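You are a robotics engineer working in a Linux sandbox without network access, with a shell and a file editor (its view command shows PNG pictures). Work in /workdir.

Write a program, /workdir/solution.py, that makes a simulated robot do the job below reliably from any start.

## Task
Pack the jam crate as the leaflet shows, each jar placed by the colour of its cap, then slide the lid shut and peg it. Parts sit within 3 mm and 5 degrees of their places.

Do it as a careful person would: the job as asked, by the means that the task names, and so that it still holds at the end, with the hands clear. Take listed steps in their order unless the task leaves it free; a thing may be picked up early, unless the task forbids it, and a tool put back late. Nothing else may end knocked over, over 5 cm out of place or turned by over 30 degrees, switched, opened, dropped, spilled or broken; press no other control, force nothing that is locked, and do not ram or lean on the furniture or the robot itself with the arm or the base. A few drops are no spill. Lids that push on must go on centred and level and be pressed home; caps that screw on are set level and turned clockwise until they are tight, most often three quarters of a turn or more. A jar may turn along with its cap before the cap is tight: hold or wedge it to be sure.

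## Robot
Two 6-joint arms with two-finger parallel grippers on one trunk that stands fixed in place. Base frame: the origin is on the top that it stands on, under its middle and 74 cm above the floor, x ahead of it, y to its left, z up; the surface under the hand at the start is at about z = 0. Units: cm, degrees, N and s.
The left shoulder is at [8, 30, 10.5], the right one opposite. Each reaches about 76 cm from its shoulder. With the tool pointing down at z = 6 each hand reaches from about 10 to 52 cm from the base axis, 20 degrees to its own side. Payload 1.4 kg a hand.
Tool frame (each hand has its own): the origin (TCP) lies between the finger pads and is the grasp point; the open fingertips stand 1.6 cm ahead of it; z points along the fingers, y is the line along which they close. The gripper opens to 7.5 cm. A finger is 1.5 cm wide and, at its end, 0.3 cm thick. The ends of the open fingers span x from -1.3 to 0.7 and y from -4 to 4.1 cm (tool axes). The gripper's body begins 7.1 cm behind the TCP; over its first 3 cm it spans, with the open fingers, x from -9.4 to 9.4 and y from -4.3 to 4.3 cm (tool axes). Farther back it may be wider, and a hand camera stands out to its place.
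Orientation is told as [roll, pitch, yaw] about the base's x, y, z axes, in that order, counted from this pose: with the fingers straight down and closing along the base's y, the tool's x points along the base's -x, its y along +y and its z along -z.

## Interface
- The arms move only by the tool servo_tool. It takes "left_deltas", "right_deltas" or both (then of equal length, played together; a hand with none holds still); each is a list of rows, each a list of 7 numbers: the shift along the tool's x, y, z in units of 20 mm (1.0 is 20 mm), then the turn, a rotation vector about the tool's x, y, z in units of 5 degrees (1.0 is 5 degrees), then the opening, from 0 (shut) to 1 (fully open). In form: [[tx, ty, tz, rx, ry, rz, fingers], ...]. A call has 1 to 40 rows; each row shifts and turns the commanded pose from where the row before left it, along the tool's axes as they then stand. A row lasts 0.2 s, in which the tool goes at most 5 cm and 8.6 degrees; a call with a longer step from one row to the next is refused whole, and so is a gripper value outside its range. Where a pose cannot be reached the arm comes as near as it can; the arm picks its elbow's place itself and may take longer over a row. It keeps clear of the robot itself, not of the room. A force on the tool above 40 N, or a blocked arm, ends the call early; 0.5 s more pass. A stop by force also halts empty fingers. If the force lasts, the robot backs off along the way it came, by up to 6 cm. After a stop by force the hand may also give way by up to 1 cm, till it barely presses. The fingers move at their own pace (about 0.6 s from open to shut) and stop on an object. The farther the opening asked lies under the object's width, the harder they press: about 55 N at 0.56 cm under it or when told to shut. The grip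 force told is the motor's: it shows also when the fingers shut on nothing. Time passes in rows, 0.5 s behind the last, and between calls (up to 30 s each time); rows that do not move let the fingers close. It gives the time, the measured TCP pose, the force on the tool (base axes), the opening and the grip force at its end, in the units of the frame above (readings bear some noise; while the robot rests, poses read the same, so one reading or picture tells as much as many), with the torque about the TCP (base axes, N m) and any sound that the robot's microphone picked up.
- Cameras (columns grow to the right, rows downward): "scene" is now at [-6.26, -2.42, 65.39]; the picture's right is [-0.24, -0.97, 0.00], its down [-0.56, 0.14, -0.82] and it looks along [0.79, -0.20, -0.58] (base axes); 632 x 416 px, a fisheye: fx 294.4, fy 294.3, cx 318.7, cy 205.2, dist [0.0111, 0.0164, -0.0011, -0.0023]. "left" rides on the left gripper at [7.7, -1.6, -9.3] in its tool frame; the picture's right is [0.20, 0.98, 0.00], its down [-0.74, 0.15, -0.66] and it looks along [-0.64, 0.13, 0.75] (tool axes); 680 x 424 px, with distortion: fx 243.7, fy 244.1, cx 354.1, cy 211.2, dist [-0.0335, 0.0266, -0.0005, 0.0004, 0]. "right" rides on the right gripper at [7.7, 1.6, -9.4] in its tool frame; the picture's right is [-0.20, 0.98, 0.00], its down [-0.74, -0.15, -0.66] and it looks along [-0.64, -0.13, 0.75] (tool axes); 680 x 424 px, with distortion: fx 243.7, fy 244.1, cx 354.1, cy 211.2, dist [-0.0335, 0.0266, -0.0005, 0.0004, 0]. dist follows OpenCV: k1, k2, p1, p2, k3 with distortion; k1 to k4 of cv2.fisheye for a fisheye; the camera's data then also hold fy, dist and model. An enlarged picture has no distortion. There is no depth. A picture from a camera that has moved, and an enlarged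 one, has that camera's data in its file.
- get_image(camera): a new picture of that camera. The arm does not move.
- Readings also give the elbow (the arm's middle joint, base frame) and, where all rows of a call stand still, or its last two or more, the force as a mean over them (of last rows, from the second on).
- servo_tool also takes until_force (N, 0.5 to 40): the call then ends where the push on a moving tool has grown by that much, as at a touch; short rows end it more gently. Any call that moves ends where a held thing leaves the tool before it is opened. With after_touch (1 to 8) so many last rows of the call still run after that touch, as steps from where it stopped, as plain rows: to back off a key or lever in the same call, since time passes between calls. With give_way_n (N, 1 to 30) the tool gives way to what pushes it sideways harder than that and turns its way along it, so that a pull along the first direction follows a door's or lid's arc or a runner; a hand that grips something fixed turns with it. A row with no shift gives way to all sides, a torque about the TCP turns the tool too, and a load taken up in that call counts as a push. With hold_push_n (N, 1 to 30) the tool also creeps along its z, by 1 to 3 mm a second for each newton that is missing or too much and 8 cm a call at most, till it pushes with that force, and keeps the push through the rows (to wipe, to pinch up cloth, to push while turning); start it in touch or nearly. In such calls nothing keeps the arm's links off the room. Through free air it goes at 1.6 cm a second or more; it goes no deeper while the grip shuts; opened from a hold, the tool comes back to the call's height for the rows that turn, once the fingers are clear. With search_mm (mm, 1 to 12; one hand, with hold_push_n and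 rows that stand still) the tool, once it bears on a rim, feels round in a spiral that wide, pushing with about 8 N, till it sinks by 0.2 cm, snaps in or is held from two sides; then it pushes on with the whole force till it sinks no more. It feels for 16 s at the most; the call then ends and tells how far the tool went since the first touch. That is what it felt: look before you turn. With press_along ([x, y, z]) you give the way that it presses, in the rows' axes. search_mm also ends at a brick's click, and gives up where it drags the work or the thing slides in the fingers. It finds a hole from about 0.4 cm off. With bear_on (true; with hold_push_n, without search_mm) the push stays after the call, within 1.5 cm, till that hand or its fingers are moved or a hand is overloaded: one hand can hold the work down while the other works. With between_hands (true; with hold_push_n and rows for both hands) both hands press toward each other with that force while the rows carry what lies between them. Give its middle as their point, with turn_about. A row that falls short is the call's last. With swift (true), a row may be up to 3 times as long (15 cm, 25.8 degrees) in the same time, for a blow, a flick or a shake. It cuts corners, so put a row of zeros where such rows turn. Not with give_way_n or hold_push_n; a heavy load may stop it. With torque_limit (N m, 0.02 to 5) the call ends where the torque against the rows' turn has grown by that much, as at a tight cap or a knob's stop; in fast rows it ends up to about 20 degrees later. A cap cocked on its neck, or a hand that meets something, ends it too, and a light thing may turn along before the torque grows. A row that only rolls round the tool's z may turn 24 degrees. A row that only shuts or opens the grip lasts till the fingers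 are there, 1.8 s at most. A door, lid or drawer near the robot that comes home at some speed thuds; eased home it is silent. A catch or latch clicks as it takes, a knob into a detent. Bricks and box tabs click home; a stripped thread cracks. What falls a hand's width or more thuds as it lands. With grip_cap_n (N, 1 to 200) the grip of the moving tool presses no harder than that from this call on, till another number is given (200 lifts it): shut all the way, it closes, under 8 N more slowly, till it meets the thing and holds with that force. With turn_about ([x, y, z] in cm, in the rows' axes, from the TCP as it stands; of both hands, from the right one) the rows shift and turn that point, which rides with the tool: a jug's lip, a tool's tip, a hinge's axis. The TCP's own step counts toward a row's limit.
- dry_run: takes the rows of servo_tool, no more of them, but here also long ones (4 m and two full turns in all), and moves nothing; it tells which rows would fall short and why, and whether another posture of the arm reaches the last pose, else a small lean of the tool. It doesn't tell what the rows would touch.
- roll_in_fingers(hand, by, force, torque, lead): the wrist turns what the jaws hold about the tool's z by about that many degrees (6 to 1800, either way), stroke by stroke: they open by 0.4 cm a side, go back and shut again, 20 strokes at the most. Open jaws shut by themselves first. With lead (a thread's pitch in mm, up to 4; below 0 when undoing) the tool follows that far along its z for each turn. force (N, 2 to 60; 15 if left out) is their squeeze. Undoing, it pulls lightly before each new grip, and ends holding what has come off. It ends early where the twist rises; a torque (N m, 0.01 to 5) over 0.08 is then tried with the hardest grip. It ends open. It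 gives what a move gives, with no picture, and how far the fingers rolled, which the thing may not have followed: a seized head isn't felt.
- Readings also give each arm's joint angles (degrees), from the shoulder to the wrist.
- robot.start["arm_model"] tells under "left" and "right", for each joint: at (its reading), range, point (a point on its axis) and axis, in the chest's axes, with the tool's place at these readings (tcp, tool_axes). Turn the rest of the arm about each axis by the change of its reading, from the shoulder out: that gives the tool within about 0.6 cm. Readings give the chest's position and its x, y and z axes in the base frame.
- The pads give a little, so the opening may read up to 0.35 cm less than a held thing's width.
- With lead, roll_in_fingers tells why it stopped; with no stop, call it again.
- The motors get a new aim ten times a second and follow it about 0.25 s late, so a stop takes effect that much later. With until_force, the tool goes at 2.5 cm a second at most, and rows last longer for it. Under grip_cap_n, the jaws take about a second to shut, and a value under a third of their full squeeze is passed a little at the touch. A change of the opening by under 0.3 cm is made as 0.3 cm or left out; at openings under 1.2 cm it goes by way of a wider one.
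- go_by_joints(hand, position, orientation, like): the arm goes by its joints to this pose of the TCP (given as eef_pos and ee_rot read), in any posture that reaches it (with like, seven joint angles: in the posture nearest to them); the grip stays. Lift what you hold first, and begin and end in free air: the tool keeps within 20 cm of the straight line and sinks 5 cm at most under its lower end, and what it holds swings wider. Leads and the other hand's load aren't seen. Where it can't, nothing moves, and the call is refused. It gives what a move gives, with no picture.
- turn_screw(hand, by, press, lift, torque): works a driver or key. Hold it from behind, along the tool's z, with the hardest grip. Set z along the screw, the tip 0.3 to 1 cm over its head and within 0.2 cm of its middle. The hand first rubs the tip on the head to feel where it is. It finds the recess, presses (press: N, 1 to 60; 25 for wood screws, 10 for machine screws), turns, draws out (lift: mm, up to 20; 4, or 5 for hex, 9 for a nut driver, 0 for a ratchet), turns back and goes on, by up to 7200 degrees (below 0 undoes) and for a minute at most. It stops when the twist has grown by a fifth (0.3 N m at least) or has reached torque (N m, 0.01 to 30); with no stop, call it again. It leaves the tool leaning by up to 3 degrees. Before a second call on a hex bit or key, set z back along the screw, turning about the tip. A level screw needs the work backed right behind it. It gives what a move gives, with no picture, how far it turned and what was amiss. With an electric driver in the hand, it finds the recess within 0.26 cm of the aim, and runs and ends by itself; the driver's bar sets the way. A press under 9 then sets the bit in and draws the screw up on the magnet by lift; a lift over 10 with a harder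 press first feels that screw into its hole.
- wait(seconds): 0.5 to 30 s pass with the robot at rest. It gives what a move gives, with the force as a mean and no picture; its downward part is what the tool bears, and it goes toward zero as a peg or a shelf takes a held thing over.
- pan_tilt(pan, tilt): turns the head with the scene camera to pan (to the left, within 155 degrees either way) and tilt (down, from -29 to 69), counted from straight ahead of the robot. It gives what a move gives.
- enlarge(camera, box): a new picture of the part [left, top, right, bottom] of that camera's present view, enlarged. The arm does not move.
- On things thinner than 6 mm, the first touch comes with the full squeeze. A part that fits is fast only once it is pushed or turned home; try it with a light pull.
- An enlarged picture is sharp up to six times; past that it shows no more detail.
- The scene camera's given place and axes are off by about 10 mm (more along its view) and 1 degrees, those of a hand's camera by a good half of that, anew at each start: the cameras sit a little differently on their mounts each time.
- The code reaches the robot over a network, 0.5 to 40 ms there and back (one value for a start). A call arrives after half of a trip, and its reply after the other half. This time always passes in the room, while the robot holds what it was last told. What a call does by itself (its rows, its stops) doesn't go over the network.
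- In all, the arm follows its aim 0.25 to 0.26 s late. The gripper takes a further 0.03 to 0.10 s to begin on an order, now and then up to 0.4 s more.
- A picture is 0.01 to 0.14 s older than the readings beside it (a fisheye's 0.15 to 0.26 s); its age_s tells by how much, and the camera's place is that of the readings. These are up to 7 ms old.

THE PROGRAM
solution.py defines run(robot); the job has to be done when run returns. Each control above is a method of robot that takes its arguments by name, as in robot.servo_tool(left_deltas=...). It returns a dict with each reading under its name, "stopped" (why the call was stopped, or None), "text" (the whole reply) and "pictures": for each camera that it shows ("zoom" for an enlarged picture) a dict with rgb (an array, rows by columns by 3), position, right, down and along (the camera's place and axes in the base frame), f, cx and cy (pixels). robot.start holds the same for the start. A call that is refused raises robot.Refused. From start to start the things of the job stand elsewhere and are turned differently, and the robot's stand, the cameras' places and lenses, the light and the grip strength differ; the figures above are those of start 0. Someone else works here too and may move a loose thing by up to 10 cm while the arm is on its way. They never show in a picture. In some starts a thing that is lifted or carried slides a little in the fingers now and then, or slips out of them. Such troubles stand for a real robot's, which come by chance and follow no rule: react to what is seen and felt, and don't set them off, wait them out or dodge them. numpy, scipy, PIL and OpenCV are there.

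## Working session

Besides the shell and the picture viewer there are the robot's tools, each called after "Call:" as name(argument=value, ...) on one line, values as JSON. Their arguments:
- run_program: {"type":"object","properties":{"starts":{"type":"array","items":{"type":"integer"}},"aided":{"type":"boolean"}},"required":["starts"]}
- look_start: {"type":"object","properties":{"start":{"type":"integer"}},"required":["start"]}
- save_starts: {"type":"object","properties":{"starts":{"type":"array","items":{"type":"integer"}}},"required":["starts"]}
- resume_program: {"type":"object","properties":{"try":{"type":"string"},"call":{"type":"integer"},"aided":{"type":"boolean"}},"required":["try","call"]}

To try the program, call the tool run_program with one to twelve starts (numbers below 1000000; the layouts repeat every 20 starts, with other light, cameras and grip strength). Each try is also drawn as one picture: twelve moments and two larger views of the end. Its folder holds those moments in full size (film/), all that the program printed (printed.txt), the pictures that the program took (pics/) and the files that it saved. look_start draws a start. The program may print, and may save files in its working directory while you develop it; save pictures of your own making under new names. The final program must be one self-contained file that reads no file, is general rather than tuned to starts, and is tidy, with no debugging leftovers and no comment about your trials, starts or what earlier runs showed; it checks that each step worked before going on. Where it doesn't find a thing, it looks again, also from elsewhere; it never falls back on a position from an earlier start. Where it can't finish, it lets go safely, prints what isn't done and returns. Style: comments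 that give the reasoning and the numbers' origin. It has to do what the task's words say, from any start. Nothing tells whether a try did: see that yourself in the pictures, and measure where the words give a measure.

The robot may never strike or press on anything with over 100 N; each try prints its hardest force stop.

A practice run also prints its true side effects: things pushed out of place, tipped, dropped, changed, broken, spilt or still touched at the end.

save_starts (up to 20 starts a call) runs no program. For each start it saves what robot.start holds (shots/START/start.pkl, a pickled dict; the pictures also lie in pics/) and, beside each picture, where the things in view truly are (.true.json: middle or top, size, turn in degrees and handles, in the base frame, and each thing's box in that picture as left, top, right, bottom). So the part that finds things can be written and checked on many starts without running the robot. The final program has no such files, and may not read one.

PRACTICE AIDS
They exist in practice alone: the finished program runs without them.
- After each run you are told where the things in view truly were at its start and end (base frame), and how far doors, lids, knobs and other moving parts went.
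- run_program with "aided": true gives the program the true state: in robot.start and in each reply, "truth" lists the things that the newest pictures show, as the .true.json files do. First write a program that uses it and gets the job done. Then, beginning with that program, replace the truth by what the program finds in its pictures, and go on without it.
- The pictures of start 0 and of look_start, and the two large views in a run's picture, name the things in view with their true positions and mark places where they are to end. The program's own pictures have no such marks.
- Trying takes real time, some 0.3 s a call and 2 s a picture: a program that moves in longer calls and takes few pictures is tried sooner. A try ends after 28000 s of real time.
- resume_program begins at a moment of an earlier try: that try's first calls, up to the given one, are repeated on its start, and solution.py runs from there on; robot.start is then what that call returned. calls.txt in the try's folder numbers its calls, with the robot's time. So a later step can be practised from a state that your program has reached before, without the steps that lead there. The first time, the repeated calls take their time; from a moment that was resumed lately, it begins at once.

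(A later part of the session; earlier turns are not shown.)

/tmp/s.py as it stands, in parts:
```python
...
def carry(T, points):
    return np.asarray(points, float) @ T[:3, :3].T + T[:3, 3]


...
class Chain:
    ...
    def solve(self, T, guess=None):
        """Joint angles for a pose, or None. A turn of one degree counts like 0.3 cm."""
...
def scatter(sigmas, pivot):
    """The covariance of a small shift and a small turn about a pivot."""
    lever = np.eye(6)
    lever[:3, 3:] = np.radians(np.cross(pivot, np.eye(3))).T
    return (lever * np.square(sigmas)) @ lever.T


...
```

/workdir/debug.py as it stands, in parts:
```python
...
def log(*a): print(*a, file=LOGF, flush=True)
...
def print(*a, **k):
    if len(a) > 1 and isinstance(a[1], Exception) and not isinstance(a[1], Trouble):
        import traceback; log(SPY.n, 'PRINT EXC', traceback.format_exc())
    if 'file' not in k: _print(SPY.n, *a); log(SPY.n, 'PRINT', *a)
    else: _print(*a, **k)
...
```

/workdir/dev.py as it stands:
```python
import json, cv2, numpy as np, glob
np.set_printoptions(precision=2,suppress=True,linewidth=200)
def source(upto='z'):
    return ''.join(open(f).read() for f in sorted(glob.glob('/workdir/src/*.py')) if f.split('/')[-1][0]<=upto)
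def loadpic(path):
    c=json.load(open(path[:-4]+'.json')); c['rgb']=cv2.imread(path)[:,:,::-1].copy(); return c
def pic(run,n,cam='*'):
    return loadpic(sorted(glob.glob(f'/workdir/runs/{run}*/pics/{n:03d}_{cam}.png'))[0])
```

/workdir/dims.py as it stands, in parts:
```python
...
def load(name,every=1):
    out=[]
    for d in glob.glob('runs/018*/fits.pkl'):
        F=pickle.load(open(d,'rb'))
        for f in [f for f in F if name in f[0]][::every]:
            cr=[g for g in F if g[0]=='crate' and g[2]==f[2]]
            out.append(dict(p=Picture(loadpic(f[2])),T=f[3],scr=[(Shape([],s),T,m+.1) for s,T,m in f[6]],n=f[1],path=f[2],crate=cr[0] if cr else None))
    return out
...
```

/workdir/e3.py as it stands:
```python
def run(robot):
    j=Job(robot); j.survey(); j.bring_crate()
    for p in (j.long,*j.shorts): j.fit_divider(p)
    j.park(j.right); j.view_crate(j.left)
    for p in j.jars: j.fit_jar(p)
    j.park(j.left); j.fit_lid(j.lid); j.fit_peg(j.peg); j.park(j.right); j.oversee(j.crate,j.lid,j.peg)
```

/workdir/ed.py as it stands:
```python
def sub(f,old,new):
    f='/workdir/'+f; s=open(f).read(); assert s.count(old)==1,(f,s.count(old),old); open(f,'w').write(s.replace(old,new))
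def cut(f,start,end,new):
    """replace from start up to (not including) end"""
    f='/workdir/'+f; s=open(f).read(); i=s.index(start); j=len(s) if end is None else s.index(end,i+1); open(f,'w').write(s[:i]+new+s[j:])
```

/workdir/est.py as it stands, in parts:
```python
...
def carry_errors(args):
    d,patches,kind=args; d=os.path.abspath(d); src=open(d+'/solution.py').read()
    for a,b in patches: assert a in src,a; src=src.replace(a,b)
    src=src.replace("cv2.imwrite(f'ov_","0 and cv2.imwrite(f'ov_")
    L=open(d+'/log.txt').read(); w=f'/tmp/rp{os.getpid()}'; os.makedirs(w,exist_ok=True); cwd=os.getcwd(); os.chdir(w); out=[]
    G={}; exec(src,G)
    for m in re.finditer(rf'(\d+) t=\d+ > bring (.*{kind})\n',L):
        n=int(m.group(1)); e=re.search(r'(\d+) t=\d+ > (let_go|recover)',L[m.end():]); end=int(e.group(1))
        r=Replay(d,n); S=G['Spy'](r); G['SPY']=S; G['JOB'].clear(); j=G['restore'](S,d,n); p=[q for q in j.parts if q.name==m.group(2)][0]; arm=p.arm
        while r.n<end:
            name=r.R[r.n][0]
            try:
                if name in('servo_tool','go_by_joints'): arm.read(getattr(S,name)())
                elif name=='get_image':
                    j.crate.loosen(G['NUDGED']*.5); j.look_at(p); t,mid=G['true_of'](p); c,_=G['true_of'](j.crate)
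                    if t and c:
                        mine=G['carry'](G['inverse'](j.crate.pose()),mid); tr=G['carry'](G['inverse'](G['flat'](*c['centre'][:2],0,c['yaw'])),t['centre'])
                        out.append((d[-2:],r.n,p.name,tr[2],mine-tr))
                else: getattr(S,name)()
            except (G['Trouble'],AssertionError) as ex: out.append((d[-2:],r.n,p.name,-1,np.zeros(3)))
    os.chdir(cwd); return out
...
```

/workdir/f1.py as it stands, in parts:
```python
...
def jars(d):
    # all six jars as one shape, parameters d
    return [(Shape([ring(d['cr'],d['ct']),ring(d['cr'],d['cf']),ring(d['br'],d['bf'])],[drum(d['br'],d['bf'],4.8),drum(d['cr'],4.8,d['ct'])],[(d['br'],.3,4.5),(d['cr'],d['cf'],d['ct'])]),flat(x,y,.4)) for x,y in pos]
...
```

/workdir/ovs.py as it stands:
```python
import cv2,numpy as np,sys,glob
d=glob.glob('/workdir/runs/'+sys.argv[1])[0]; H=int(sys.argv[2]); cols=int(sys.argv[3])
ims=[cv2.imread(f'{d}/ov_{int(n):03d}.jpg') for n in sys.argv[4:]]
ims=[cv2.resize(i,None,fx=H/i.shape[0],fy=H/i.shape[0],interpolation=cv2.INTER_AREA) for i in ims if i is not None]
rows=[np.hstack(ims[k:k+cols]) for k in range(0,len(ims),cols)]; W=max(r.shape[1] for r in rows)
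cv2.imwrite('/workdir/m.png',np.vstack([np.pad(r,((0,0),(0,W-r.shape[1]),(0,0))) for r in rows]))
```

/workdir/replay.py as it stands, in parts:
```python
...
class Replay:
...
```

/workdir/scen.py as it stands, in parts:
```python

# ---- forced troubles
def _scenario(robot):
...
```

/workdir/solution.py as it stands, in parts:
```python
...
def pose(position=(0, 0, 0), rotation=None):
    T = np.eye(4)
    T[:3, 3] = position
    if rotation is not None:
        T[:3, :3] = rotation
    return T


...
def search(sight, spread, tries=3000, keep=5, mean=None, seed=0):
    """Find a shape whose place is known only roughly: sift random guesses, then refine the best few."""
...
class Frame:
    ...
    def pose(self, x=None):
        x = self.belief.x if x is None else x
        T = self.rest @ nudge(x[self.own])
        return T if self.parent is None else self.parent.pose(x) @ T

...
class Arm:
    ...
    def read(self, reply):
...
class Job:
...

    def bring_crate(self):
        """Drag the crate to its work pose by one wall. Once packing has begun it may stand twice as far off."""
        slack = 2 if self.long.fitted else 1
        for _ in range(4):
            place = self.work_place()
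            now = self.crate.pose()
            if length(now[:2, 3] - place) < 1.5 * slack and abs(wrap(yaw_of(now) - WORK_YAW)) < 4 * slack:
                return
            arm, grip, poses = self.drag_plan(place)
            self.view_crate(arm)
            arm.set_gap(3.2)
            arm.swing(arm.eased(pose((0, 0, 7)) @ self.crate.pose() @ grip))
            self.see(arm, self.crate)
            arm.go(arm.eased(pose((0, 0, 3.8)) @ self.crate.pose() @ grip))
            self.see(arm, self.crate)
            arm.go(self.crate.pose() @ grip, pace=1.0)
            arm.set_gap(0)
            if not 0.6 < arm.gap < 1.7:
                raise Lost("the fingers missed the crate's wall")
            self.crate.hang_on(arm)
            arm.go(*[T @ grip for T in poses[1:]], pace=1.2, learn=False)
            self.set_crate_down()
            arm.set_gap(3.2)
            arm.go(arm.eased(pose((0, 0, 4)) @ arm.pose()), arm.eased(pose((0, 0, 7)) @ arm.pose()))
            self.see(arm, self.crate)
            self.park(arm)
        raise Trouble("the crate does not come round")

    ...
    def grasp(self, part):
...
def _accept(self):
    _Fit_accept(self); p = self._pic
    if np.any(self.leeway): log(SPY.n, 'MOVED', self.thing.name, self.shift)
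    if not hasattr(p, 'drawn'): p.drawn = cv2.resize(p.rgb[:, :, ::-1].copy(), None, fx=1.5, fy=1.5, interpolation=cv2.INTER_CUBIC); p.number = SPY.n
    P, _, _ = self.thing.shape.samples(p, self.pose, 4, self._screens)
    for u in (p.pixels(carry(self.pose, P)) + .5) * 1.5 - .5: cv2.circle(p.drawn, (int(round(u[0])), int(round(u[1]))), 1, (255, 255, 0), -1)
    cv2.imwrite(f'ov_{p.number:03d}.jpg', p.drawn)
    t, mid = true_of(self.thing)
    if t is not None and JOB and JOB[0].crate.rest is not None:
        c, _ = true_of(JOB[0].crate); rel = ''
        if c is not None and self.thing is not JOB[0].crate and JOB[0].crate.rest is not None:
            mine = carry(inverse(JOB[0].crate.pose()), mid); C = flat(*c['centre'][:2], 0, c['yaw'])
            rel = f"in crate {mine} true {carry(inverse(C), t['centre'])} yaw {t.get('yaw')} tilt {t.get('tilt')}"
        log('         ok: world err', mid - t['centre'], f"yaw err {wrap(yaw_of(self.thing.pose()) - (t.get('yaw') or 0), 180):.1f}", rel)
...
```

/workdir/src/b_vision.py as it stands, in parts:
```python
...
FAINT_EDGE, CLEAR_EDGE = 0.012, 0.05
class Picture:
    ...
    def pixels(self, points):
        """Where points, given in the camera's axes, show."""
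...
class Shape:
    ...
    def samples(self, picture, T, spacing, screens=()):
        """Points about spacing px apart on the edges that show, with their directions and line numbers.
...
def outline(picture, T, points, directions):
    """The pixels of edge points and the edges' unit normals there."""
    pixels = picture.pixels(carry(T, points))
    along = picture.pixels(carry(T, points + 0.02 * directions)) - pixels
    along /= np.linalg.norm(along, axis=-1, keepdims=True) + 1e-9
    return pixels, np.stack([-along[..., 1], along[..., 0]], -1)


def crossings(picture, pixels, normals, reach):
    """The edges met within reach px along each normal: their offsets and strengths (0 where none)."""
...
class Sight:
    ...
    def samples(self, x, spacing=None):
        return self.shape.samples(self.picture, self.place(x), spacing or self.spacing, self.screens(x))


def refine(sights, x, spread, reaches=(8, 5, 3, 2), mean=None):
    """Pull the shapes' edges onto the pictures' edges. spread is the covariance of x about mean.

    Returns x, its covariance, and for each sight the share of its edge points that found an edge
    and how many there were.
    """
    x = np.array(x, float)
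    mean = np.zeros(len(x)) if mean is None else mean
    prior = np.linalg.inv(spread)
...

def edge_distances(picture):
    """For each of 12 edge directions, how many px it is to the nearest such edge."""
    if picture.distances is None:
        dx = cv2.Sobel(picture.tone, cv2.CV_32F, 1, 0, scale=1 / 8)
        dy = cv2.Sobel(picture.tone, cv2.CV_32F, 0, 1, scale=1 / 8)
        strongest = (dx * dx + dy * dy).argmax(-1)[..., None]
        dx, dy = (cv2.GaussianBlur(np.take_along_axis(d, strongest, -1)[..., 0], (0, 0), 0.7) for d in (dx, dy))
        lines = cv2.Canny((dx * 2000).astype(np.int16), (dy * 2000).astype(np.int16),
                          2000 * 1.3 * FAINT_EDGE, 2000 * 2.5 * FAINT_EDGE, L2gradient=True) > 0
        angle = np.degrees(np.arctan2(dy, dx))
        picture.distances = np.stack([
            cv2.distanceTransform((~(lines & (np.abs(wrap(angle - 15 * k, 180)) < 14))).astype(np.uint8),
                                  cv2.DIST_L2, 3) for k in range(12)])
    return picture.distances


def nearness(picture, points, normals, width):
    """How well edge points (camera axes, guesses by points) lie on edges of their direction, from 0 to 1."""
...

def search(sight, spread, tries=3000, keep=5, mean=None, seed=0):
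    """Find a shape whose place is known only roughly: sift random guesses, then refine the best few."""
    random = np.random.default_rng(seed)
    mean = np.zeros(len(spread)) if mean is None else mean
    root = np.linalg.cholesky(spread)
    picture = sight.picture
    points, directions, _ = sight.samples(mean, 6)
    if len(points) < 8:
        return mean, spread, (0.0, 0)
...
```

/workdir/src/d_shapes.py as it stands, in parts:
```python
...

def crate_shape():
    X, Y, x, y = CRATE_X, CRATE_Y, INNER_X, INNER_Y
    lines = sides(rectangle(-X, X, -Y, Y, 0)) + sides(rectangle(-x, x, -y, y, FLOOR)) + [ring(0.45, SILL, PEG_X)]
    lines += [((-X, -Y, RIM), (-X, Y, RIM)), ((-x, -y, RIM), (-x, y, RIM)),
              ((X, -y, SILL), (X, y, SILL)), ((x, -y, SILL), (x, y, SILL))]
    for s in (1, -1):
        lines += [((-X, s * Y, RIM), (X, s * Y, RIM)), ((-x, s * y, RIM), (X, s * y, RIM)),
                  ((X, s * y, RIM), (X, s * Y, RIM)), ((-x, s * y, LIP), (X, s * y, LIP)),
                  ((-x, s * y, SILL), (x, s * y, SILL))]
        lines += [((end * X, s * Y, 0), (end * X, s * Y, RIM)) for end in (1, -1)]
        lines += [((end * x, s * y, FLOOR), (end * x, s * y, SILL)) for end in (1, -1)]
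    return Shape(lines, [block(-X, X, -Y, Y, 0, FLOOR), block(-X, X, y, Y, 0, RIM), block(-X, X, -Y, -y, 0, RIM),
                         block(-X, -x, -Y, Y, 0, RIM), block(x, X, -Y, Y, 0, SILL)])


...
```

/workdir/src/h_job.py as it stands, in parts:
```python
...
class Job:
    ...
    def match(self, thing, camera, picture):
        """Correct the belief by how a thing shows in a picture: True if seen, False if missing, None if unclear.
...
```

```bash
cd /workdir; cat > sh.py <<'EOF'
"""share statistics by phase: sh.py RUN.."""
import re,sys,glob,numpy as np,collections
for run in sys.argv[1:]:
    S=collections.defaultdict(list)
    for d in sorted(glob.glob(f'runs/{run}_*')):
        part,phase='', ''
        import pickle
        R=pickle.load(open(d+'/replies.pkl','rb'))
        for l in open(d+'/log.txt'):
            m=re.match(r'\s*(\d+) t=\d+ > (\w+) ?(.*)',l)
            if m:
                if m.group(2)=='fit_part': part=m.group(3).split()[-1]
                if m.group(2) in('survey','inspect'): part=m.group(2)
                if m.group(2) in('grasp','bring','let_go','survey','inspect'): phase=m.group(2)
            m=re.match(r'\s*(\d+) fit (.*?)\s+share (\S+) n\s*(\d+) odd\s*(\S+)',l)
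            if m and 'LOOSE' not in l and int(m.group(4))>=12 and part!='survey' and part:
                cam='head' if R[int(m.group(1))-1][0]=='enlarge' else 'hand'
                S[part,phase,m.group(2).split()[-1],cam].append(float(m.group(3)))
    globals()['S'+run]=S
keys=sorted(set().union(*[globals()['S'+r] for r in sys.argv[1:]]))
for k in keys:
    print(f'{" ".join(k):32s}',*[f'| n {len(v):3d} med {np.median(v):.2f} p5 {np.percentile(v,5):.2f} min {min(v):.2f}' if v else '|' for v in (globals()['S'+r].get(k) for r in sys.argv[1:])])
EOF
python3 sh.py 022 024; python3 ovs.py 024_start52 420 2 48 71 50 52
```

```text
divider bring crate hand         | n 108 med 0.93 p5 0.89 min 0.85 | n 110 med 0.93 p5 0.85 min 0.79
divider bring crate head         | n 108 med 0.96 p5 0.92 min 0.91 | n 110 med 0.96 p5 0.91 min 0.90
divider bring divider hand       | n 108 med 0.92 p5 0.80 min 0.76 | n 110 med 0.92 p5 0.81 min 0.78
divider bring divider head       | n  36 med 0.99 p5 0.96 min 0.96 | n  44 med 0.98 p5 0.94 min 0.91
divider grasp crate hand         | n  12 med 0.92 p5 0.85 min 0.85 | n  15 med 0.92 p5 0.84 min 0.84
divider grasp crate head         | n  12 med 0.94 p5 0.85 min 0.84 | n  15 med 0.90 p5 0.85 min 0.85
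divider grasp divider hand       | n 144 med 0.95 p5 0.87 min 0.80 | n 138 med 0.95 p5 0.83 min 0.50
divider grasp lid hand           | n  36 med 0.99 p5 0.94 min 0.93 | n  37 med 0.97 p5 0.47 min 0.47
divider let_go crate hand        | n  36 med 0.93 p5 0.90 min 0.88 | n  33 med 0.94 p5 0.82 min 0.79
divider let_go divider hand      | n  36 med 0.96 p5 0.91 min 0.82 | n  33 med 0.97 p5 0.92 min 0.90
inspect inspect crate head       | n  59 med 0.97 p5 0.95 min 0.92 | n  57 med 0.96 p5 0.89 min 0.87
inspect inspect divider head     | n  36 med 0.99 p5 0.97 min 0.96 | n  33 med 0.97 p5 0.90 min 0.82
inspect inspect jar head         | n 132 med 0.93 p5 0.86 min 0.80 | n  78 med 0.91 p5 0.82 min 0.79
inspect inspect lid head         | n  12 med 0.89 p5 0.86 min 0.84 | n  11 med 0.97 p5 0.95 min 0.94
inspect inspect peg head         | n  13 med 0.97 p5 0.94 min 0.93 | n  11 med 0.95 p5 0.93 min 0.92
jar bring crate hand             | n 388 med 0.95 p5 0.88 min 0.75 | n 349 med 0.96 p5 0.89 min 0.83
jar bring crate head             | n 388 med 0.97 p5 0.93 min 0.90 | n 349 med 0.97 p5 0.93 min 0.90
jar bring jar hand               | n 389 med 0.94 p5 0.85 min 0.57 | n 349 med 0.92 p5 0.81 min 0.65
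jar grasp crate hand             | n  67 med 0.95 p5 0.86 min 0.85 | n  22 med 0.94 p5 0.84 min 0.83
jar grasp crate head             | n  47 med 0.98 p5 0.93 min 0.92 | n  18 med 0.96 p5 0.93 min 0.93
jar grasp jar hand               | n 501 med 0.91 p5 0.82 min 0.74 | n 412 med 0.90 p5 0.79 min 0.70
jar let_go crate hand            | n  82 med 0.95 p5 0.88 min 0.86 | n  68 med 0.96 p5 0.90 min 0.87
jar let_go jar hand              | n  82 med 0.87 p5 0.76 min 0.76 | n  68 med 0.86 p5 0.76 min 0.70
lid bring crate hand             | n  81 med 0.87 p5 0.74 min 0.68 | n  71 med 0.85 p5 0.74 min 0.71
lid bring crate head             | n  84 med 0.95 p5 0.91 min 0.89 | n  82 med 0.95 p5 0.90 min 0.87
lid bring lid hand               | n  84 med 0.89 p5 0.86 min 0.83 | n  83 med 0.88 p5 0.78 min 0.63
lid bring lid head               | n  84 med 1.00 p5 0.99 min 0.89 | n  82 med 1.00 p5 0.98 min 0.97
lid grasp crate hand             | n   9 med 0.92 p5 0.86 min 0.85 | n  15 med 0.92 p5 0.78 min 0.74
lid grasp crate head             | n   9 med 0.97 p5 0.96 min 0.96 | n  13 med 0.98 p5 0.92 min 0.91
lid grasp lid hand               | n  48 med 0.94 p5 0.86 min 0.84 | n  48 med 0.93 p5 0.87 min 0.84
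lid grasp lid head               | | n   1 med 1.00 p5 1.00 min 1.00
lid let_go crate hand            | n  12 med 0.88 p5 0.82 min 0.80 | n  12 med 0.84 p5 0.74 min 0.73
lid let_go lid hand              | n  12 med 0.89 p5 0.81 min 0.80 | n  11 med 0.88 p5 0.80 min 0.78
peg bring crate hand             | n  42 med 0.95 p5 0.87 min 0.85 | n  33 med 0.86 p5 0.81 min 0.78
peg bring crate head             | n  28 med 0.96 p5 0.92 min 0.90 | n  22 med 0.93 p5 0.87 min 0.86
peg bring lid hand               | n  14 med 0.96 p5 0.92 min 0.90 | n  11 med 1.00 p5 0.88 min 0.78
peg bring peg hand               | n  30 med 0.97 p5 0.90 min 0.88 | n  22 med 0.96 p5 0.88 min 0.83
peg grasp crate hand             | n   2 med 0.91 p5 0.89 min 0.89 | n   6 med 0.82 p5 0.81 min 0.81
peg grasp crate head             | | n   2 med 0.88 p5 0.84 min 0.84
peg grasp peg hand               | n  51 med 0.90 p5 0.79 min 0.72 | n  50 med 0.90 p5 0.80 min 0.79
peg let_go crate hand            | n  13 med 0.89 p5 0.83 min 0.82 | n  13 med 0.81 p5 0.72 min 0.71
peg let_go peg hand              | n  13 med 0.94 p5 0.89 min 0.88 | n  11 med 0.92 p5 0.89 min 0.89[ WARN:0@0.020] global loadsave.cpp:275 findDecoder imread_('/workdir/runs/024_start52/ov_052.jpg'): can't open/read file: check file path/integrity
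```

View /workdir/m.png

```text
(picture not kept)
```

```bash
cd /workdir; cat replay.py; cat rck.py; ls runs/024_start52 | head -30; ls runs/024_start52/pics | head -8
```

```text
"""Replay a recorded try with the very same program; dumps accepted fits. usage: replay.py SOLUTION RUNDIR"""
import sys,pickle,glob,os,numpy as np
from dev import loadpic
class Refused(Exception): pass
class Replay:
    Refused=Refused
    def __init__(s,d,at=0):
        s.start=pickle.load(open(d+'/start.pkl','rb')); s.R=pickle.load(open(d+'/replies.pkl','rb')); s.n=at
        P=[p for p in sorted(glob.glob(d+'/pics/*.png')) if '/000_' not in p]; s.P=dict(zip([i for i,(n,_) in enumerate(s.R) if n in('get_image','enlarge')],P))
    def __getattr__(s,name):
        def call(**kw):
            if s.n>=len(s.R): raise EOFError
            n,r=s.R[s.n]; assert n==name,(s.n,n,name); r=dict(r)
            if s.n in s.P: s.path=s.P[s.n]; r['pictures']={s.path.split('_')[-1][:-4]:loadpic(s.path)}
            s.n+=1; return r
        return call
if __name__=='__main__':
    d=os.path.abspath(sys.argv[2]); src=open(sys.argv[1]).read(); src=src[:src.index('# ---- development aids')]
    G={}; exec(src,G); r=Replay(d); out=[]; F=G['Fit']; i0,a0=F.__init__,F.accept
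    def ini(s,thing,camera,picture,screens,*a,**k): i0(s,thing,camera,picture,screens,*a,**k); s.scr=screens; picture.path=getattr(picture,'path',r.__dict__.get('path'))  ; s.path=picture.path
    def acc(s): a0(s); out.append((s.thing.name,r.n,s.path,s.pose,s.share,s.count,[(sh.solids,T,m) for sh,T,m in s.scr]))
    F.__init__,F.accept=ini,acc
    try: G['run'](r)
    except (EOFError,AssertionError) as e: print('ended',r.n,len(r.R),repr(e))
    pickle.dump(out,open(d+'/fits.pkl','wb')); print(d,len(out),r.n)
"""replay from a checkpoint with the try's own program; collects accepted fits"""
from replay import *
def rck(d,n,stmt,src=None):
    d=os.path.abspath(d); G={}; os.makedirs('/tmp/rp',exist_ok=True); cwd=os.getcwd(); os.chdir('/tmp/rp')
    exec(open(src or d+'/solution.py').read(),G); r=Replay(d,n); S=G['Spy'](r); G['SPY']=S; out=[]; F=G['Fit']; a0=F.accept
    def acc(s): a0(s); out.append((s.thing.name,r.n,r.path,s.pose,s.share,s.count,[(sh.solids,T,m) for sh,T,m in s._screens]))
    r.path=None; F.accept=acc; j=G['restore'](S,d,n); out.clear()
    try: exec(stmt,G,dict(j=j))
    except (EOFError,AssertionError,G['Trouble']) as e: pass
    os.chdir(cwd); return out,G,j
calls.txt
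ck_030.pkl
ck_045.pkl
ck_052.pkl
ck_068.pkl
ck_073.pkl
ck_089.pkl
ck_096.pkl
ck_112.pkl
ck_117.pkl
film
film.png
lags.pkl
log.txt
ov_003.jpg
ov_009.jpg
ov_011.jpg
ov_012.jpg
ov_013.jpg
ov_014.jpg
ov_015.jpg
ov_016.jpg
ov_018.jpg
ov_020.jpg
ov_022.jpg
ov_024.jpg
ov_026.jpg
ov_028.jpg
ov_030.jpg
ov_032.jpg
000_left.json
000_left.png
000_right.json
000_right.png
000_scene.json
000_scene.png
003_scene.json
003_scene.png
```

```bash
cd /workdir; cat > bm0.py <<'EOF'
"""collect hand-camera fits with wide priors"""
from replay import *
import re
from multiprocessing import Pool
def grab(d):
    d=os.path.abspath(d); L=open(d+'/log.txt').read(); out=[]; w=f'/tmp/rp{os.getpid()}'; os.makedirs(w,exist_ok=True); os.chdir(w)
    src=open(d+'/solution.py').read().replace("cv2.imwrite(f'ov_","0 and cv2.imwrite(f'ov_")
    if '# ---- forced' in src: src=src[:src.index('# ---- forced')]
    for pat,stmt in(('bring_crate','j.bring_crate()'),('fit_part long divider','j.grasp(j.long)'),('fit_part red jar','j.grasp(j.jars[0])')):
        m=re.search(rf'(\d+) t=\d+ > {pat}',L)
        if not m: continue
        n=int(m.group(1)); G={}; exec(src,G); r=Replay(d,n); S=G['Spy'](r); G['SPY']=S; j=G['restore'](S,d,n); F=G['Fit']; i0=F.__init__; k=[0]
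        def ini(s,thing,camera,picture,screens,leeway):
            i0(s,thing,camera,picture,screens,leeway)
            if not np.any(leeway) and camera is not j.head.camera:
                out.append(dict(name=thing.name,path=r.path,T=s.pose@G['inverse'](G['nudge'](s.shift)),prior=s.prior,pose=s.pose,share=s.share,count=s.count,screens=[(sh.solids,T,m) for sh,T,m in screens],k=k[0],stage=pat)); k[0]+=1
                if k[0]>=3: raise EOFError
        F.__init__=ini
        try: exec(stmt,G,dict(j=j))
        except (EOFError,AssertionError,G['Trouble']): pass
    return out
if __name__=='__main__':
    with Pool(2) as P: O=sum(P.map(grab,sorted(glob.glob('/workdir/runs/022_*')+glob.glob('/workdir/runs/024_*'))),[])
    pickle.dump(O,open('/workdir/bm.pkl','wb')); np.set_printoptions(precision=2,suppress=True)
    import collections; C=collections.defaultdict(list)
    for o in O: C[o['stage'],o['k'],o['name'].split()[-1]].append(np.r_[np.sqrt(np.diag(o['prior'])),o['share'],o['count']])
    for k in sorted(C): print(k,len(C[k]),np.median(C[k],0))
EOF
time OMP_NUM_THREADS=1 python3 bm0.py; cat dev.py
```

```text
('bring_crate', 0, 'crate') 24 [  2.09   2.13   2.23   3.17   2.89   2.51   0.93 433.  ]
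('bring_crate', 1, 'crate') 24 [  0.27   0.28   0.21   0.35   0.4    0.27   0.94 494.  ]
('bring_crate', 2, 'crate') 24 [  0.1    0.1    0.1    0.21   0.22   0.2    0.91 539.5 ]
('fit_part long divider', 0, 'crate') 24 [  2.04   1.79   2.07   2.34   3.4    2.5    0.92 445.  ]
('fit_part long divider', 1, 'lid') 24 [  0.52   0.48   0.27   0.64   0.65   0.34   0.97 196.  ]
('fit_part long divider', 2, 'divider') 24 [ 0.14  0.14  0.12  0.29  0.23  0.26  0.97 95.5 ]
('fit_part red jar', 0, 'crate') 23 [  0.19   0.18   0.19   0.29   0.31   0.25   0.94 418.  ]
('fit_part red jar', 1, 'jar') 23 [ 0.3   0.28  0.16  0.43  0.4   0.4   0.93 84.  ]
('fit_part red jar', 2, 'jar') 23 [ 0.18  0.17  0.17  0.3   0.28  0.4   0.91 52.  ]
import json, cv2, numpy as np, glob
np.set_printoptions(precision=2,suppress=True,linewidth=200)
def source(upto='z'):
    return ''.join(open(f).read() for f in sorted(glob.glob('/workdir/src/*.py')) if f.split('/')[-1][0]<=upto)
def loadpic(path):
    c=json.load(open(path[:-4]+'.json')); c['rgb']=cv2.imread(path)[:,:,::-1].copy(); return c
def pic(run,n,cam='*'):
    return loadpic(sorted(glob.glob(f'/workdir/runs/{run}*/pics/{n:03d}_{cam}.png'))[0])
real	1m24.147s
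user	2m41.542s
sys	0m3.516s
```

```bash
cd /workdir; cat > bm1.py <<'EOF'
"""search robustness: bm1.trial(patches)"""
from dev import *
import pickle,time,os
from multiprocessing import Pool
O=[o for o in pickle.load(open('/workdir/bm.pkl','rb')) if o['prior'][0,0]>1]
def setup(src,o):
    G={}; exec(src,G); pic=G['Picture'](loadpic(o['path'])); scr=[(G['Shape']([],s),T,m) for s,T,m in o['screens']]; return G,pic,scr,G['crate_shape']()
def truth(args):
    src,o=args; G,pic,scr,shape=setup(src,o); best=None; T=o['pose']
    for k in range(5):
        P=o['prior']*(0.1 if k%2 else 0.4); x,_,(s,n)=G['search'](G['Sight'](pic,shape,lambda x:T@G['nudge'](x),lambda x:scr),P,seed=k)
        if best is None or s>best[0]: best=s,T@G['nudge'](x)
        T=best[1]
    return best
def one(args):
    src,o,(s0,T0),reps,size=args; G,pic,scr,shape=setup(src,o); rng=np.random.default_rng(1); out=[]
    for k in range(reps):
        d=size*np.linalg.cholesky(o['prior'])@rng.standard_normal(6); T=T0@G['inverse'](G['nudge'](d)); t=time.time()
        x,_,(s,n)=G['search'](G['Sight'](pic,shape,lambda x:T@G['nudge'](x),lambda x:scr),o['prior'])
        e=G['six_of'](G['inverse'](T0)@T@G['nudge'](x)); out.append((np.linalg.norm(e[:3]),np.linalg.norm(e[3:]),s,s0,time.time()-t,d@np.linalg.solve(o['prior'],d)))
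    return out
def trial(patches=(),reps=4,size=1.2):
    src=source('e')
    for a,b in patches: assert a in src,a; src=src.replace(a,b)
    with Pool(2) as P:
        if not os.path.exists('/workdir/bmt.pkl'): pickle.dump(P.map(truth,[(src,o) for o in O]),open('/workdir/bmt.pkl','wb'))
        TT=pickle.load(open('/workdir/bmt.pkl','rb')); R=np.array(sum(P.map(one,[(src,o,t,reps,size) for o,t in zip(O,TT)]),[]))
    bad=(R[:,0]>0.3)|(R[:,1]>0.8); print('n',len(R),'bad',bad.sum(),'of these share>=.74',(R[bad,2]>=.74).sum(),'time',R[:,4].mean().round(2),'good min share',R[~bad,2].min().round(2)); print(R[bad][:14],flush=True)
if __name__=='__main__': trial()
EOF
time OMP_NUM_THREADS=1 python3 bm1.py
```

```text
n 188 bad 2 of these share>=.74 2 time 0.31 good min share 0.84
[[1.63 4.42 0.93 0.84 0.3  1.65]
 [1.63 4.43 0.93 0.84 0.31 1.8 ]]
real	1m8.138s
user	2m11.552s
sys	0m1.346s
```

```bash
cd /workdir; cat > /tmp/b2.py <<'EOF'
import sys; sys.path.insert(0,'/workdir')
from bm1 import *
o=[o for o in O if '024_start52' in o['path'] and 'long' in o['stage']][0]
G,pic,scr,shape=setup(source('e'),o); T=o['T']; res=[]
S=G['Sight'](pic,shape,lambda x:T@G['nudge'](x),lambda x:scr)
for seed in range(12):
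    x,_,(s,n)=G['search'](S,o['prior'],seed=seed); res.append((s,x))
    P,D,_=S.samples(np.zeros(6),6); _,N=G['outline'](pic,T,P,D); a=G['nearness'](pic,G['carry'](S.place(x),P)[None],N,1.5)
    P,D,_=S.samples(x,6); _,N=G['outline'](pic,S.place(x),P,D); b=G['nearness'](pic,G['carry'](S.place(x),P)[None],N,1.5)
    print(seed,x,round(s,2),n,round(x@np.linalg.solve(o['prior'],x),1),a,b)
im=[]
for s,x in (min(res,key=lambda r:r[0]),max(res,key=lambda r:r[0])):
    I=cv2.resize(pic.rgb[:,:,::-1],None,fx=2.6,fy=2.6,interpolation=cv2.INTER_CUBIC); P,_,_=S.samples(x,3)
    for u in (pic.pixels(G['carry'](S.place(x),P))+.5)*2.6-.5: cv2.circle(I,(int(u[0]),int(u[1])),1,(255,255,0),-1)
    im.append(I[:600,420:1200])
cv2.imwrite('/workdir/m.png',np.hstack(im))
EOF
OMP_NUM_THREADS=1 python3 /tmp/b2.py
```

```text
0 [ 3.95  1.52 -2.19 -1.26 -3.91 -2.12] 0.84 424 7.3 [0.66] [0.7]
1 [ 3.87  0.31 -1.09 -5.65 -3.3  -2.03] 0.93 435 21.2 [0.72] [0.78]
2 [ 3.95  1.52 -2.2  -1.23 -3.91 -2.11] 0.84 424 7.3 [0.66] [0.71]
3 [ 3.95  1.52 -2.19 -1.26 -3.88 -2.11] 0.84 424 7.3 [0.66] [0.7]
4 [ 3.95  1.52 -2.18 -1.26 -3.87 -2.11] 0.83 424 7.3 [0.66] [0.7]
5 [ 3.95  1.52 -2.19 -1.26 -3.88 -2.11] 0.84 424 7.3 [0.67] [0.7]
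6 [ 3.87  0.31 -1.09 -5.65 -3.3  -2.03] 0.93 435 21.2 [0.72] [0.78]
7 [ 3.95  1.51 -2.19 -1.27 -3.89 -2.12] 0.83 424 7.3 [0.67] [0.7]
8 [ 3.95  1.52 -2.19 -1.26 -3.91 -2.13] 0.84 424 7.3 [0.67] [0.7]
9 [ 3.95  1.51 -2.18 -1.28 -3.89 -2.12] 0.84 424 7.3 [0.66] [0.7]
10 [ 3.95  1.52 -2.19 -1.26 -3.89 -2.11] 0.84 424 7.3 [0.67] [0.7]
11 [ 3.95  1.51 -2.19 -1.27 -3.88 -2.11] 0.84 424 7.3 [0.67] [0.7]
```

View /workdir/m.png

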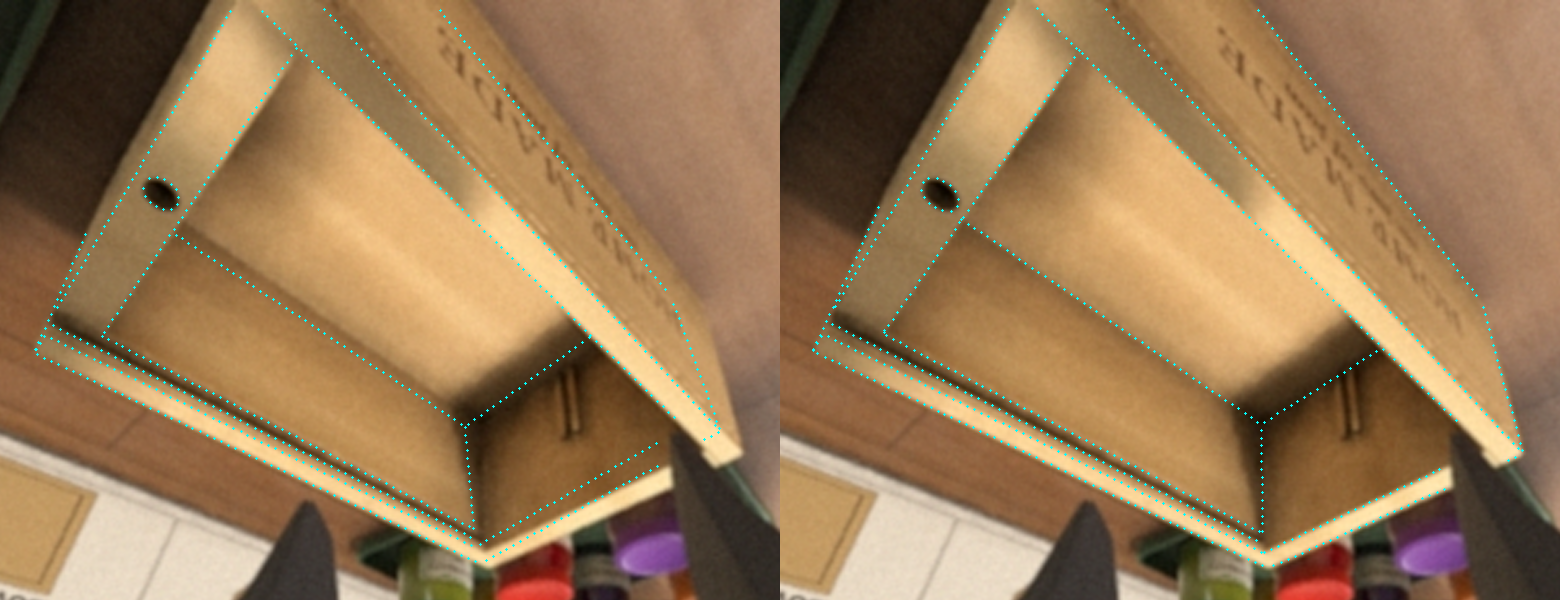

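```bash
cd /workdir; python3 - <<'EOF'
import re,glob,numpy as np
# oddness of first views over all runs
X=[]
for d in sorted(glob.glob('runs/0[12][0-9]_*/log.txt')):
    L=open(d).read()
    for side in('left','right'):
        m=re.search(rf'> view_crate {side}\n(.*\n){{1,12}}',L)
        if m:
            F=[l for l in m.group(0).split('\n') if 'fit crate' in l and 'LOOSE' not in l]
            if len(F)>1:
                g=re.search(r'share (\S+) n\s*(\d+) odd\s*(\S+) shift \[(.*?)\]',F[1]); s=np.array(g.group(4).split(),float)
                if 'runs/023' not in d and d>'runs/018': X.append((float(g.group(3)),float(g.group(1)),np.linalg.norm(s[:3]),np.linalg.norm(s[3:]),d[5:16],side))
X.sort(reverse=True); print(len(X),np.mean([x[0] for x in X]),np.median([x[0] for x in X])); 
for x in X[:8]: print(np.round(x[:4],2),x[4:])
print(sorted(round(x[1],2) for x in X)[:10])
EOF
cat > /tmp/b3.py <<'EOF'
import sys; sys.path.insert(0,'/workdir')
from bm1 import *
TT=pickle.load(open('/workdir/bmt.pkl','rb'))
i=[i for i,o in enumerate(O) if '024_start52' in o['path'] and 'long' in o['stage']][0]; o=O[i]
G,pic,scr,shape=setup(source('e'),o); TT[i]=(0.93,o['T']@G['nudge'](np.array([3.87,0.31,-1.09,-5.65,-3.3,-2.03]))); pickle.dump(TT,open('/workdir/bmt.pkl','wb'))
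trial(size=1.9,reps=5)
EOF
time OMP_NUM_THREADS=1 python3 /tmp/b3.py
```

```text
87 4.958620689655173 3.3
[31.    0.37  0.64  1.37] ('018_start0/', 'left')
[24.4   0.85  4.66  6.54] ('022_start47', 'right')
[21.7   0.95  3.92  6.63] ('019_start32', 'right')
[19.6   0.86  0.85  0.48] ('018_start8/', 'left')
[19.3   0.88  2.76  4.74] ('022_start33', 'right')
[15.4   0.93  2.52  8.3 ] ('022_start46', 'left')
[15.    0.91  2.28  8.78] ('024_start48', 'left')
[13.4   0.92  2.53  4.7 ] ('024_start53', 'right')
[0.37, 0.76, 0.77, 0.84, 0.84, 0.85, 0.85, 0.85, 0.86, 0.86]
n 235 bad 48 of these share>=.74 5 time 0.29 good min share 0.84
[[ 2.63  4.81  0.57  0.91  0.25 40.51]
 [ 3.52  1.    0.64  0.93  0.28 40.51]
 [15.94 13.82  0.51  0.88  0.22 40.51]
 [ 7.68  2.39  0.63  0.94  0.27 40.51]
 [ 4.55  2.02  0.45  0.93  0.28 40.51]
 [ 5.44  9.27  0.53  0.88  0.25 40.51]
 [ 6.55  2.12  0.44  0.92  0.25 40.51]
 [ 5.68  3.99  0.53  0.94  0.23 40.51]
 [ 6.64  5.98  0.43  0.93  0.25 40.51]
 [ 5.    1.86  0.62  0.88  0.28 40.51]
 [ 8.67  7.65  0.36  0.96  0.23 40.51]
 [ 6.1   8.38  0.5   0.93  0.22 40.51]
 [17.5  19.31  0.47  0.92  0.23 40.51]
 [ 5.9   5.47  0.55  0.9   0.24 40.51]]
real	0m35.495s
user	1m8.121s
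sys	0m0.786s
```

```bash
cd /workdir; cp -r src src_024; cat > /tmp/p2.py <<'EOF'
import sys; sys.path.insert(0,'/workdir')
from ed import *
cut('src/b_vision.py','def search(sight, spread',None,'''def sift(sight, spread, centre, random):
    """The five best of many random guesses round a centre, and by how many px such guesses scatter."""
    picture, root = sight.picture, np.linalg.cholesky(spread)
    points, directions, _ = sight.samples(centre, 6)
    if len(points) < 8:
        return [], 0.0
    thin = slice(None, None, 1 + len(points) // 130)
    points, directions = points[thin], directions[thin]
    # The pose is linear enough in the unknowns to shift the points by their slopes.
    middle = carry(sight.place(centre), points)
    slopes = np.stack([(carry(sight.place(centre + 1e-2 * e), points) - middle) / 1e-2 for e in root.T])
    base, normals = outline(picture, sight.place(centre), points, directions)
    wobble = np.sqrt(sum((((picture.pixels(middle + 0.1 * s) - base) * normals).sum(1) / 0.1) ** 2 for s in slopes))
    wobble = max(float(np.median(wobble)), 2.0)

    def scores(guesses, width):
        oddness = ((guesses + np.linalg.solve(root, centre)) ** 2).sum(1)
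        return nearness(picture, middle + np.tensordot(guesses, slopes, 1), normals, width) - 0.002 * oddness

    guesses = 1.2 * random.standard_normal((3000, len(centre)))
    guesses = guesses[np.argsort(-scores(guesses, max(wobble / 3, 2.0)))[:60]]
    for stride in (0.5, 0.4, 0.3, 0.22, 0.16, 0.12, 0.09, 0.06, 0.04):
        steps = random.standard_normal((len(guesses), 40, len(centre))) * random.uniform(0.2, 1, (len(guesses), 40, 1))
        offspring = guesses[:, None] + stride * steps
        offspring[:, 0] = guesses
        marks = scores(offspring.reshape(-1, len(centre)), max(0.6 * stride * wobble, 1.5)).reshape(len(guesses), -1)
        guesses = offspring[np.arange(len(guesses)), marks.argmax(1)]
        guesses = guesses[np.argsort(-marks.max(1))[:int(0.78 * len(guesses))]]
    return list(centre + guesses[:5] @ root.T), wobble


def search(sight, spread):
    """Find a shape whose place is known only roughly: refine the likeliest guesses and take the best.

    Where it may be far off, a part of its outline can pass for the whole; so the sifting is repeated from there.
    """
    random = np.random.default_rng(0)
    best = np.zeros(len(spread))
    expected, results = max(len(sight.samples(best)[0]), 1), []
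    for _ in range(5):
        guesses, wobble = sift(sight, spread, best, random)
        for guess in [best, *guesses]:
            x, covariance, (share, count) = refine(sight, guess, spread)
            merit = share * min(1, count / (0.6 * expected)) - 0.002 * x @ np.linalg.solve(spread, x)
            results.append((merit, x, covariance, share, count))
        _, best, covariance, share, count = max(results, key=lambda result: result[0])
        if wobble < 12:
            break
    return best, covariance, (share, count)
''')
cut('src/b_vision.py','def refine(sights','def edge_distances','''def refine(sight, x, spread):
    """Pull a shape's edges onto the picture's, within ever fewer px. spread is the covariance of x about zero.

    Returns x, its covariance, the share of its edge points that found an edge and how many there were.
    """
    picture, prior = sight.picture, np.linalg.inv(spread)
    for reach in (7, 5, 3, 2):
        points, directions, number = sight.samples(x)
        if len(points) == 0:
            return x, spread, (0.0, 0)
        pixels, normals = outline(picture, sight.place(x), points, directions)
        slopes = np.stack([((picture.pixels(carry(sight.place(x + 1e-3 * e), points)) - pixels) * normals).sum(1) / 1e-3
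                           for e in np.eye(len(x))], 1)
        offsets, strengths = crossings(picture, pixels, normals, reach)
        # The points of one edge share its error (bevel, shadow), so long edges are weighted down.
        weight = 1 / np.sqrt(1 + np.bincount(number)[number] / 4)
        move, rows = np.zeros(len(x)), np.arange(len(points))
        for width in (0.6 * reach, 0.45 * reach, 0.35 * reach, 0.35 * reach):
            misses = (offsets - (slopes @ move)[:, None]) / width
            likings = np.minimum(strengths / CLEAR_EDGE, 1.5) * np.exp(-0.5 * misses**2)
            liking, offset = likings.max(1), offsets[rows, likings.argmax(1)]
            trust = weight * np.minimum(liking, 1) / max(0.5, 0.5 * width) ** 2
            stiffness = prior + slopes.T @ (slopes * trust[:, None])
            move = np.linalg.solve(stiffness, slopes.T @ (trust * offset) - prior @ x)
        x = x + move
    return x, np.linalg.inv(stiffness), (float(np.minimum(2 * liking, 1).mean()), len(points))


''')
EOF
python3 /tmp/p2.py; grep -n "refine(\|search(" src/*.py; sed -i 's/P,seed=k)/P)/' bm1.py; sed -i "s/def trial(patches=(),reps=4,size=1.2):/def trial(patches=(),reps=4,size=1.2,wide=1.0):/; s/(src,o,t,reps,size) for/(src,dict(o,wide=wide),t,reps,size) for/; s/lambda x:scr),o\['prior'\])/lambda x:scr),o['prior']*o['wide']**2)/; s/print(R\[bad\]\[:14\],flush=True)/print(R[bad][:5],flush=True)/" bm1.py; time OMP_NUM_THREADS=1 python3 -c "
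from bm1 import *
trial(size=1.9,reps=5)
trial(size=1.9,reps=5,wide=1.4)
"
```

```text
src/b_vision.py:169:def refine(sight, x, spread):
src/b_vision.py:253:def search(sight, spread):
src/b_vision.py:264:            x, covariance, (share, count) = refine(sight, guess, spread)
src/e_belief.py:148:        self.shift, self.spread, (self.share, self.count) = search(sight, self.prior)
n 235 bad 8 of these share>=.74 1 time 1.43 good min share 0.84
[[15.92 13.78  0.52  0.88  1.11 40.51]
 [16.56 19.29  0.54  0.92  1.08 40.51]
 [12.84 23.64  0.65  0.91  1.11 40.51]
 [11.25 12.46  0.62  0.93  1.19 40.51]
 [14.93 14.12  0.5   0.91  1.   40.51]]
n 235 bad 3 of these share>=.74 0 time 1.5 good min share 0.84
[[ 0.91  6.56  0.61  0.88  1.23 40.51]
 [16.14 15.76  0.53  0.92  1.14 40.51]
 [19.02 19.96  0.54  0.91  1.12 40.51]]
real	5m54.382s
user	11m23.040s
sys	0m3.283s
```

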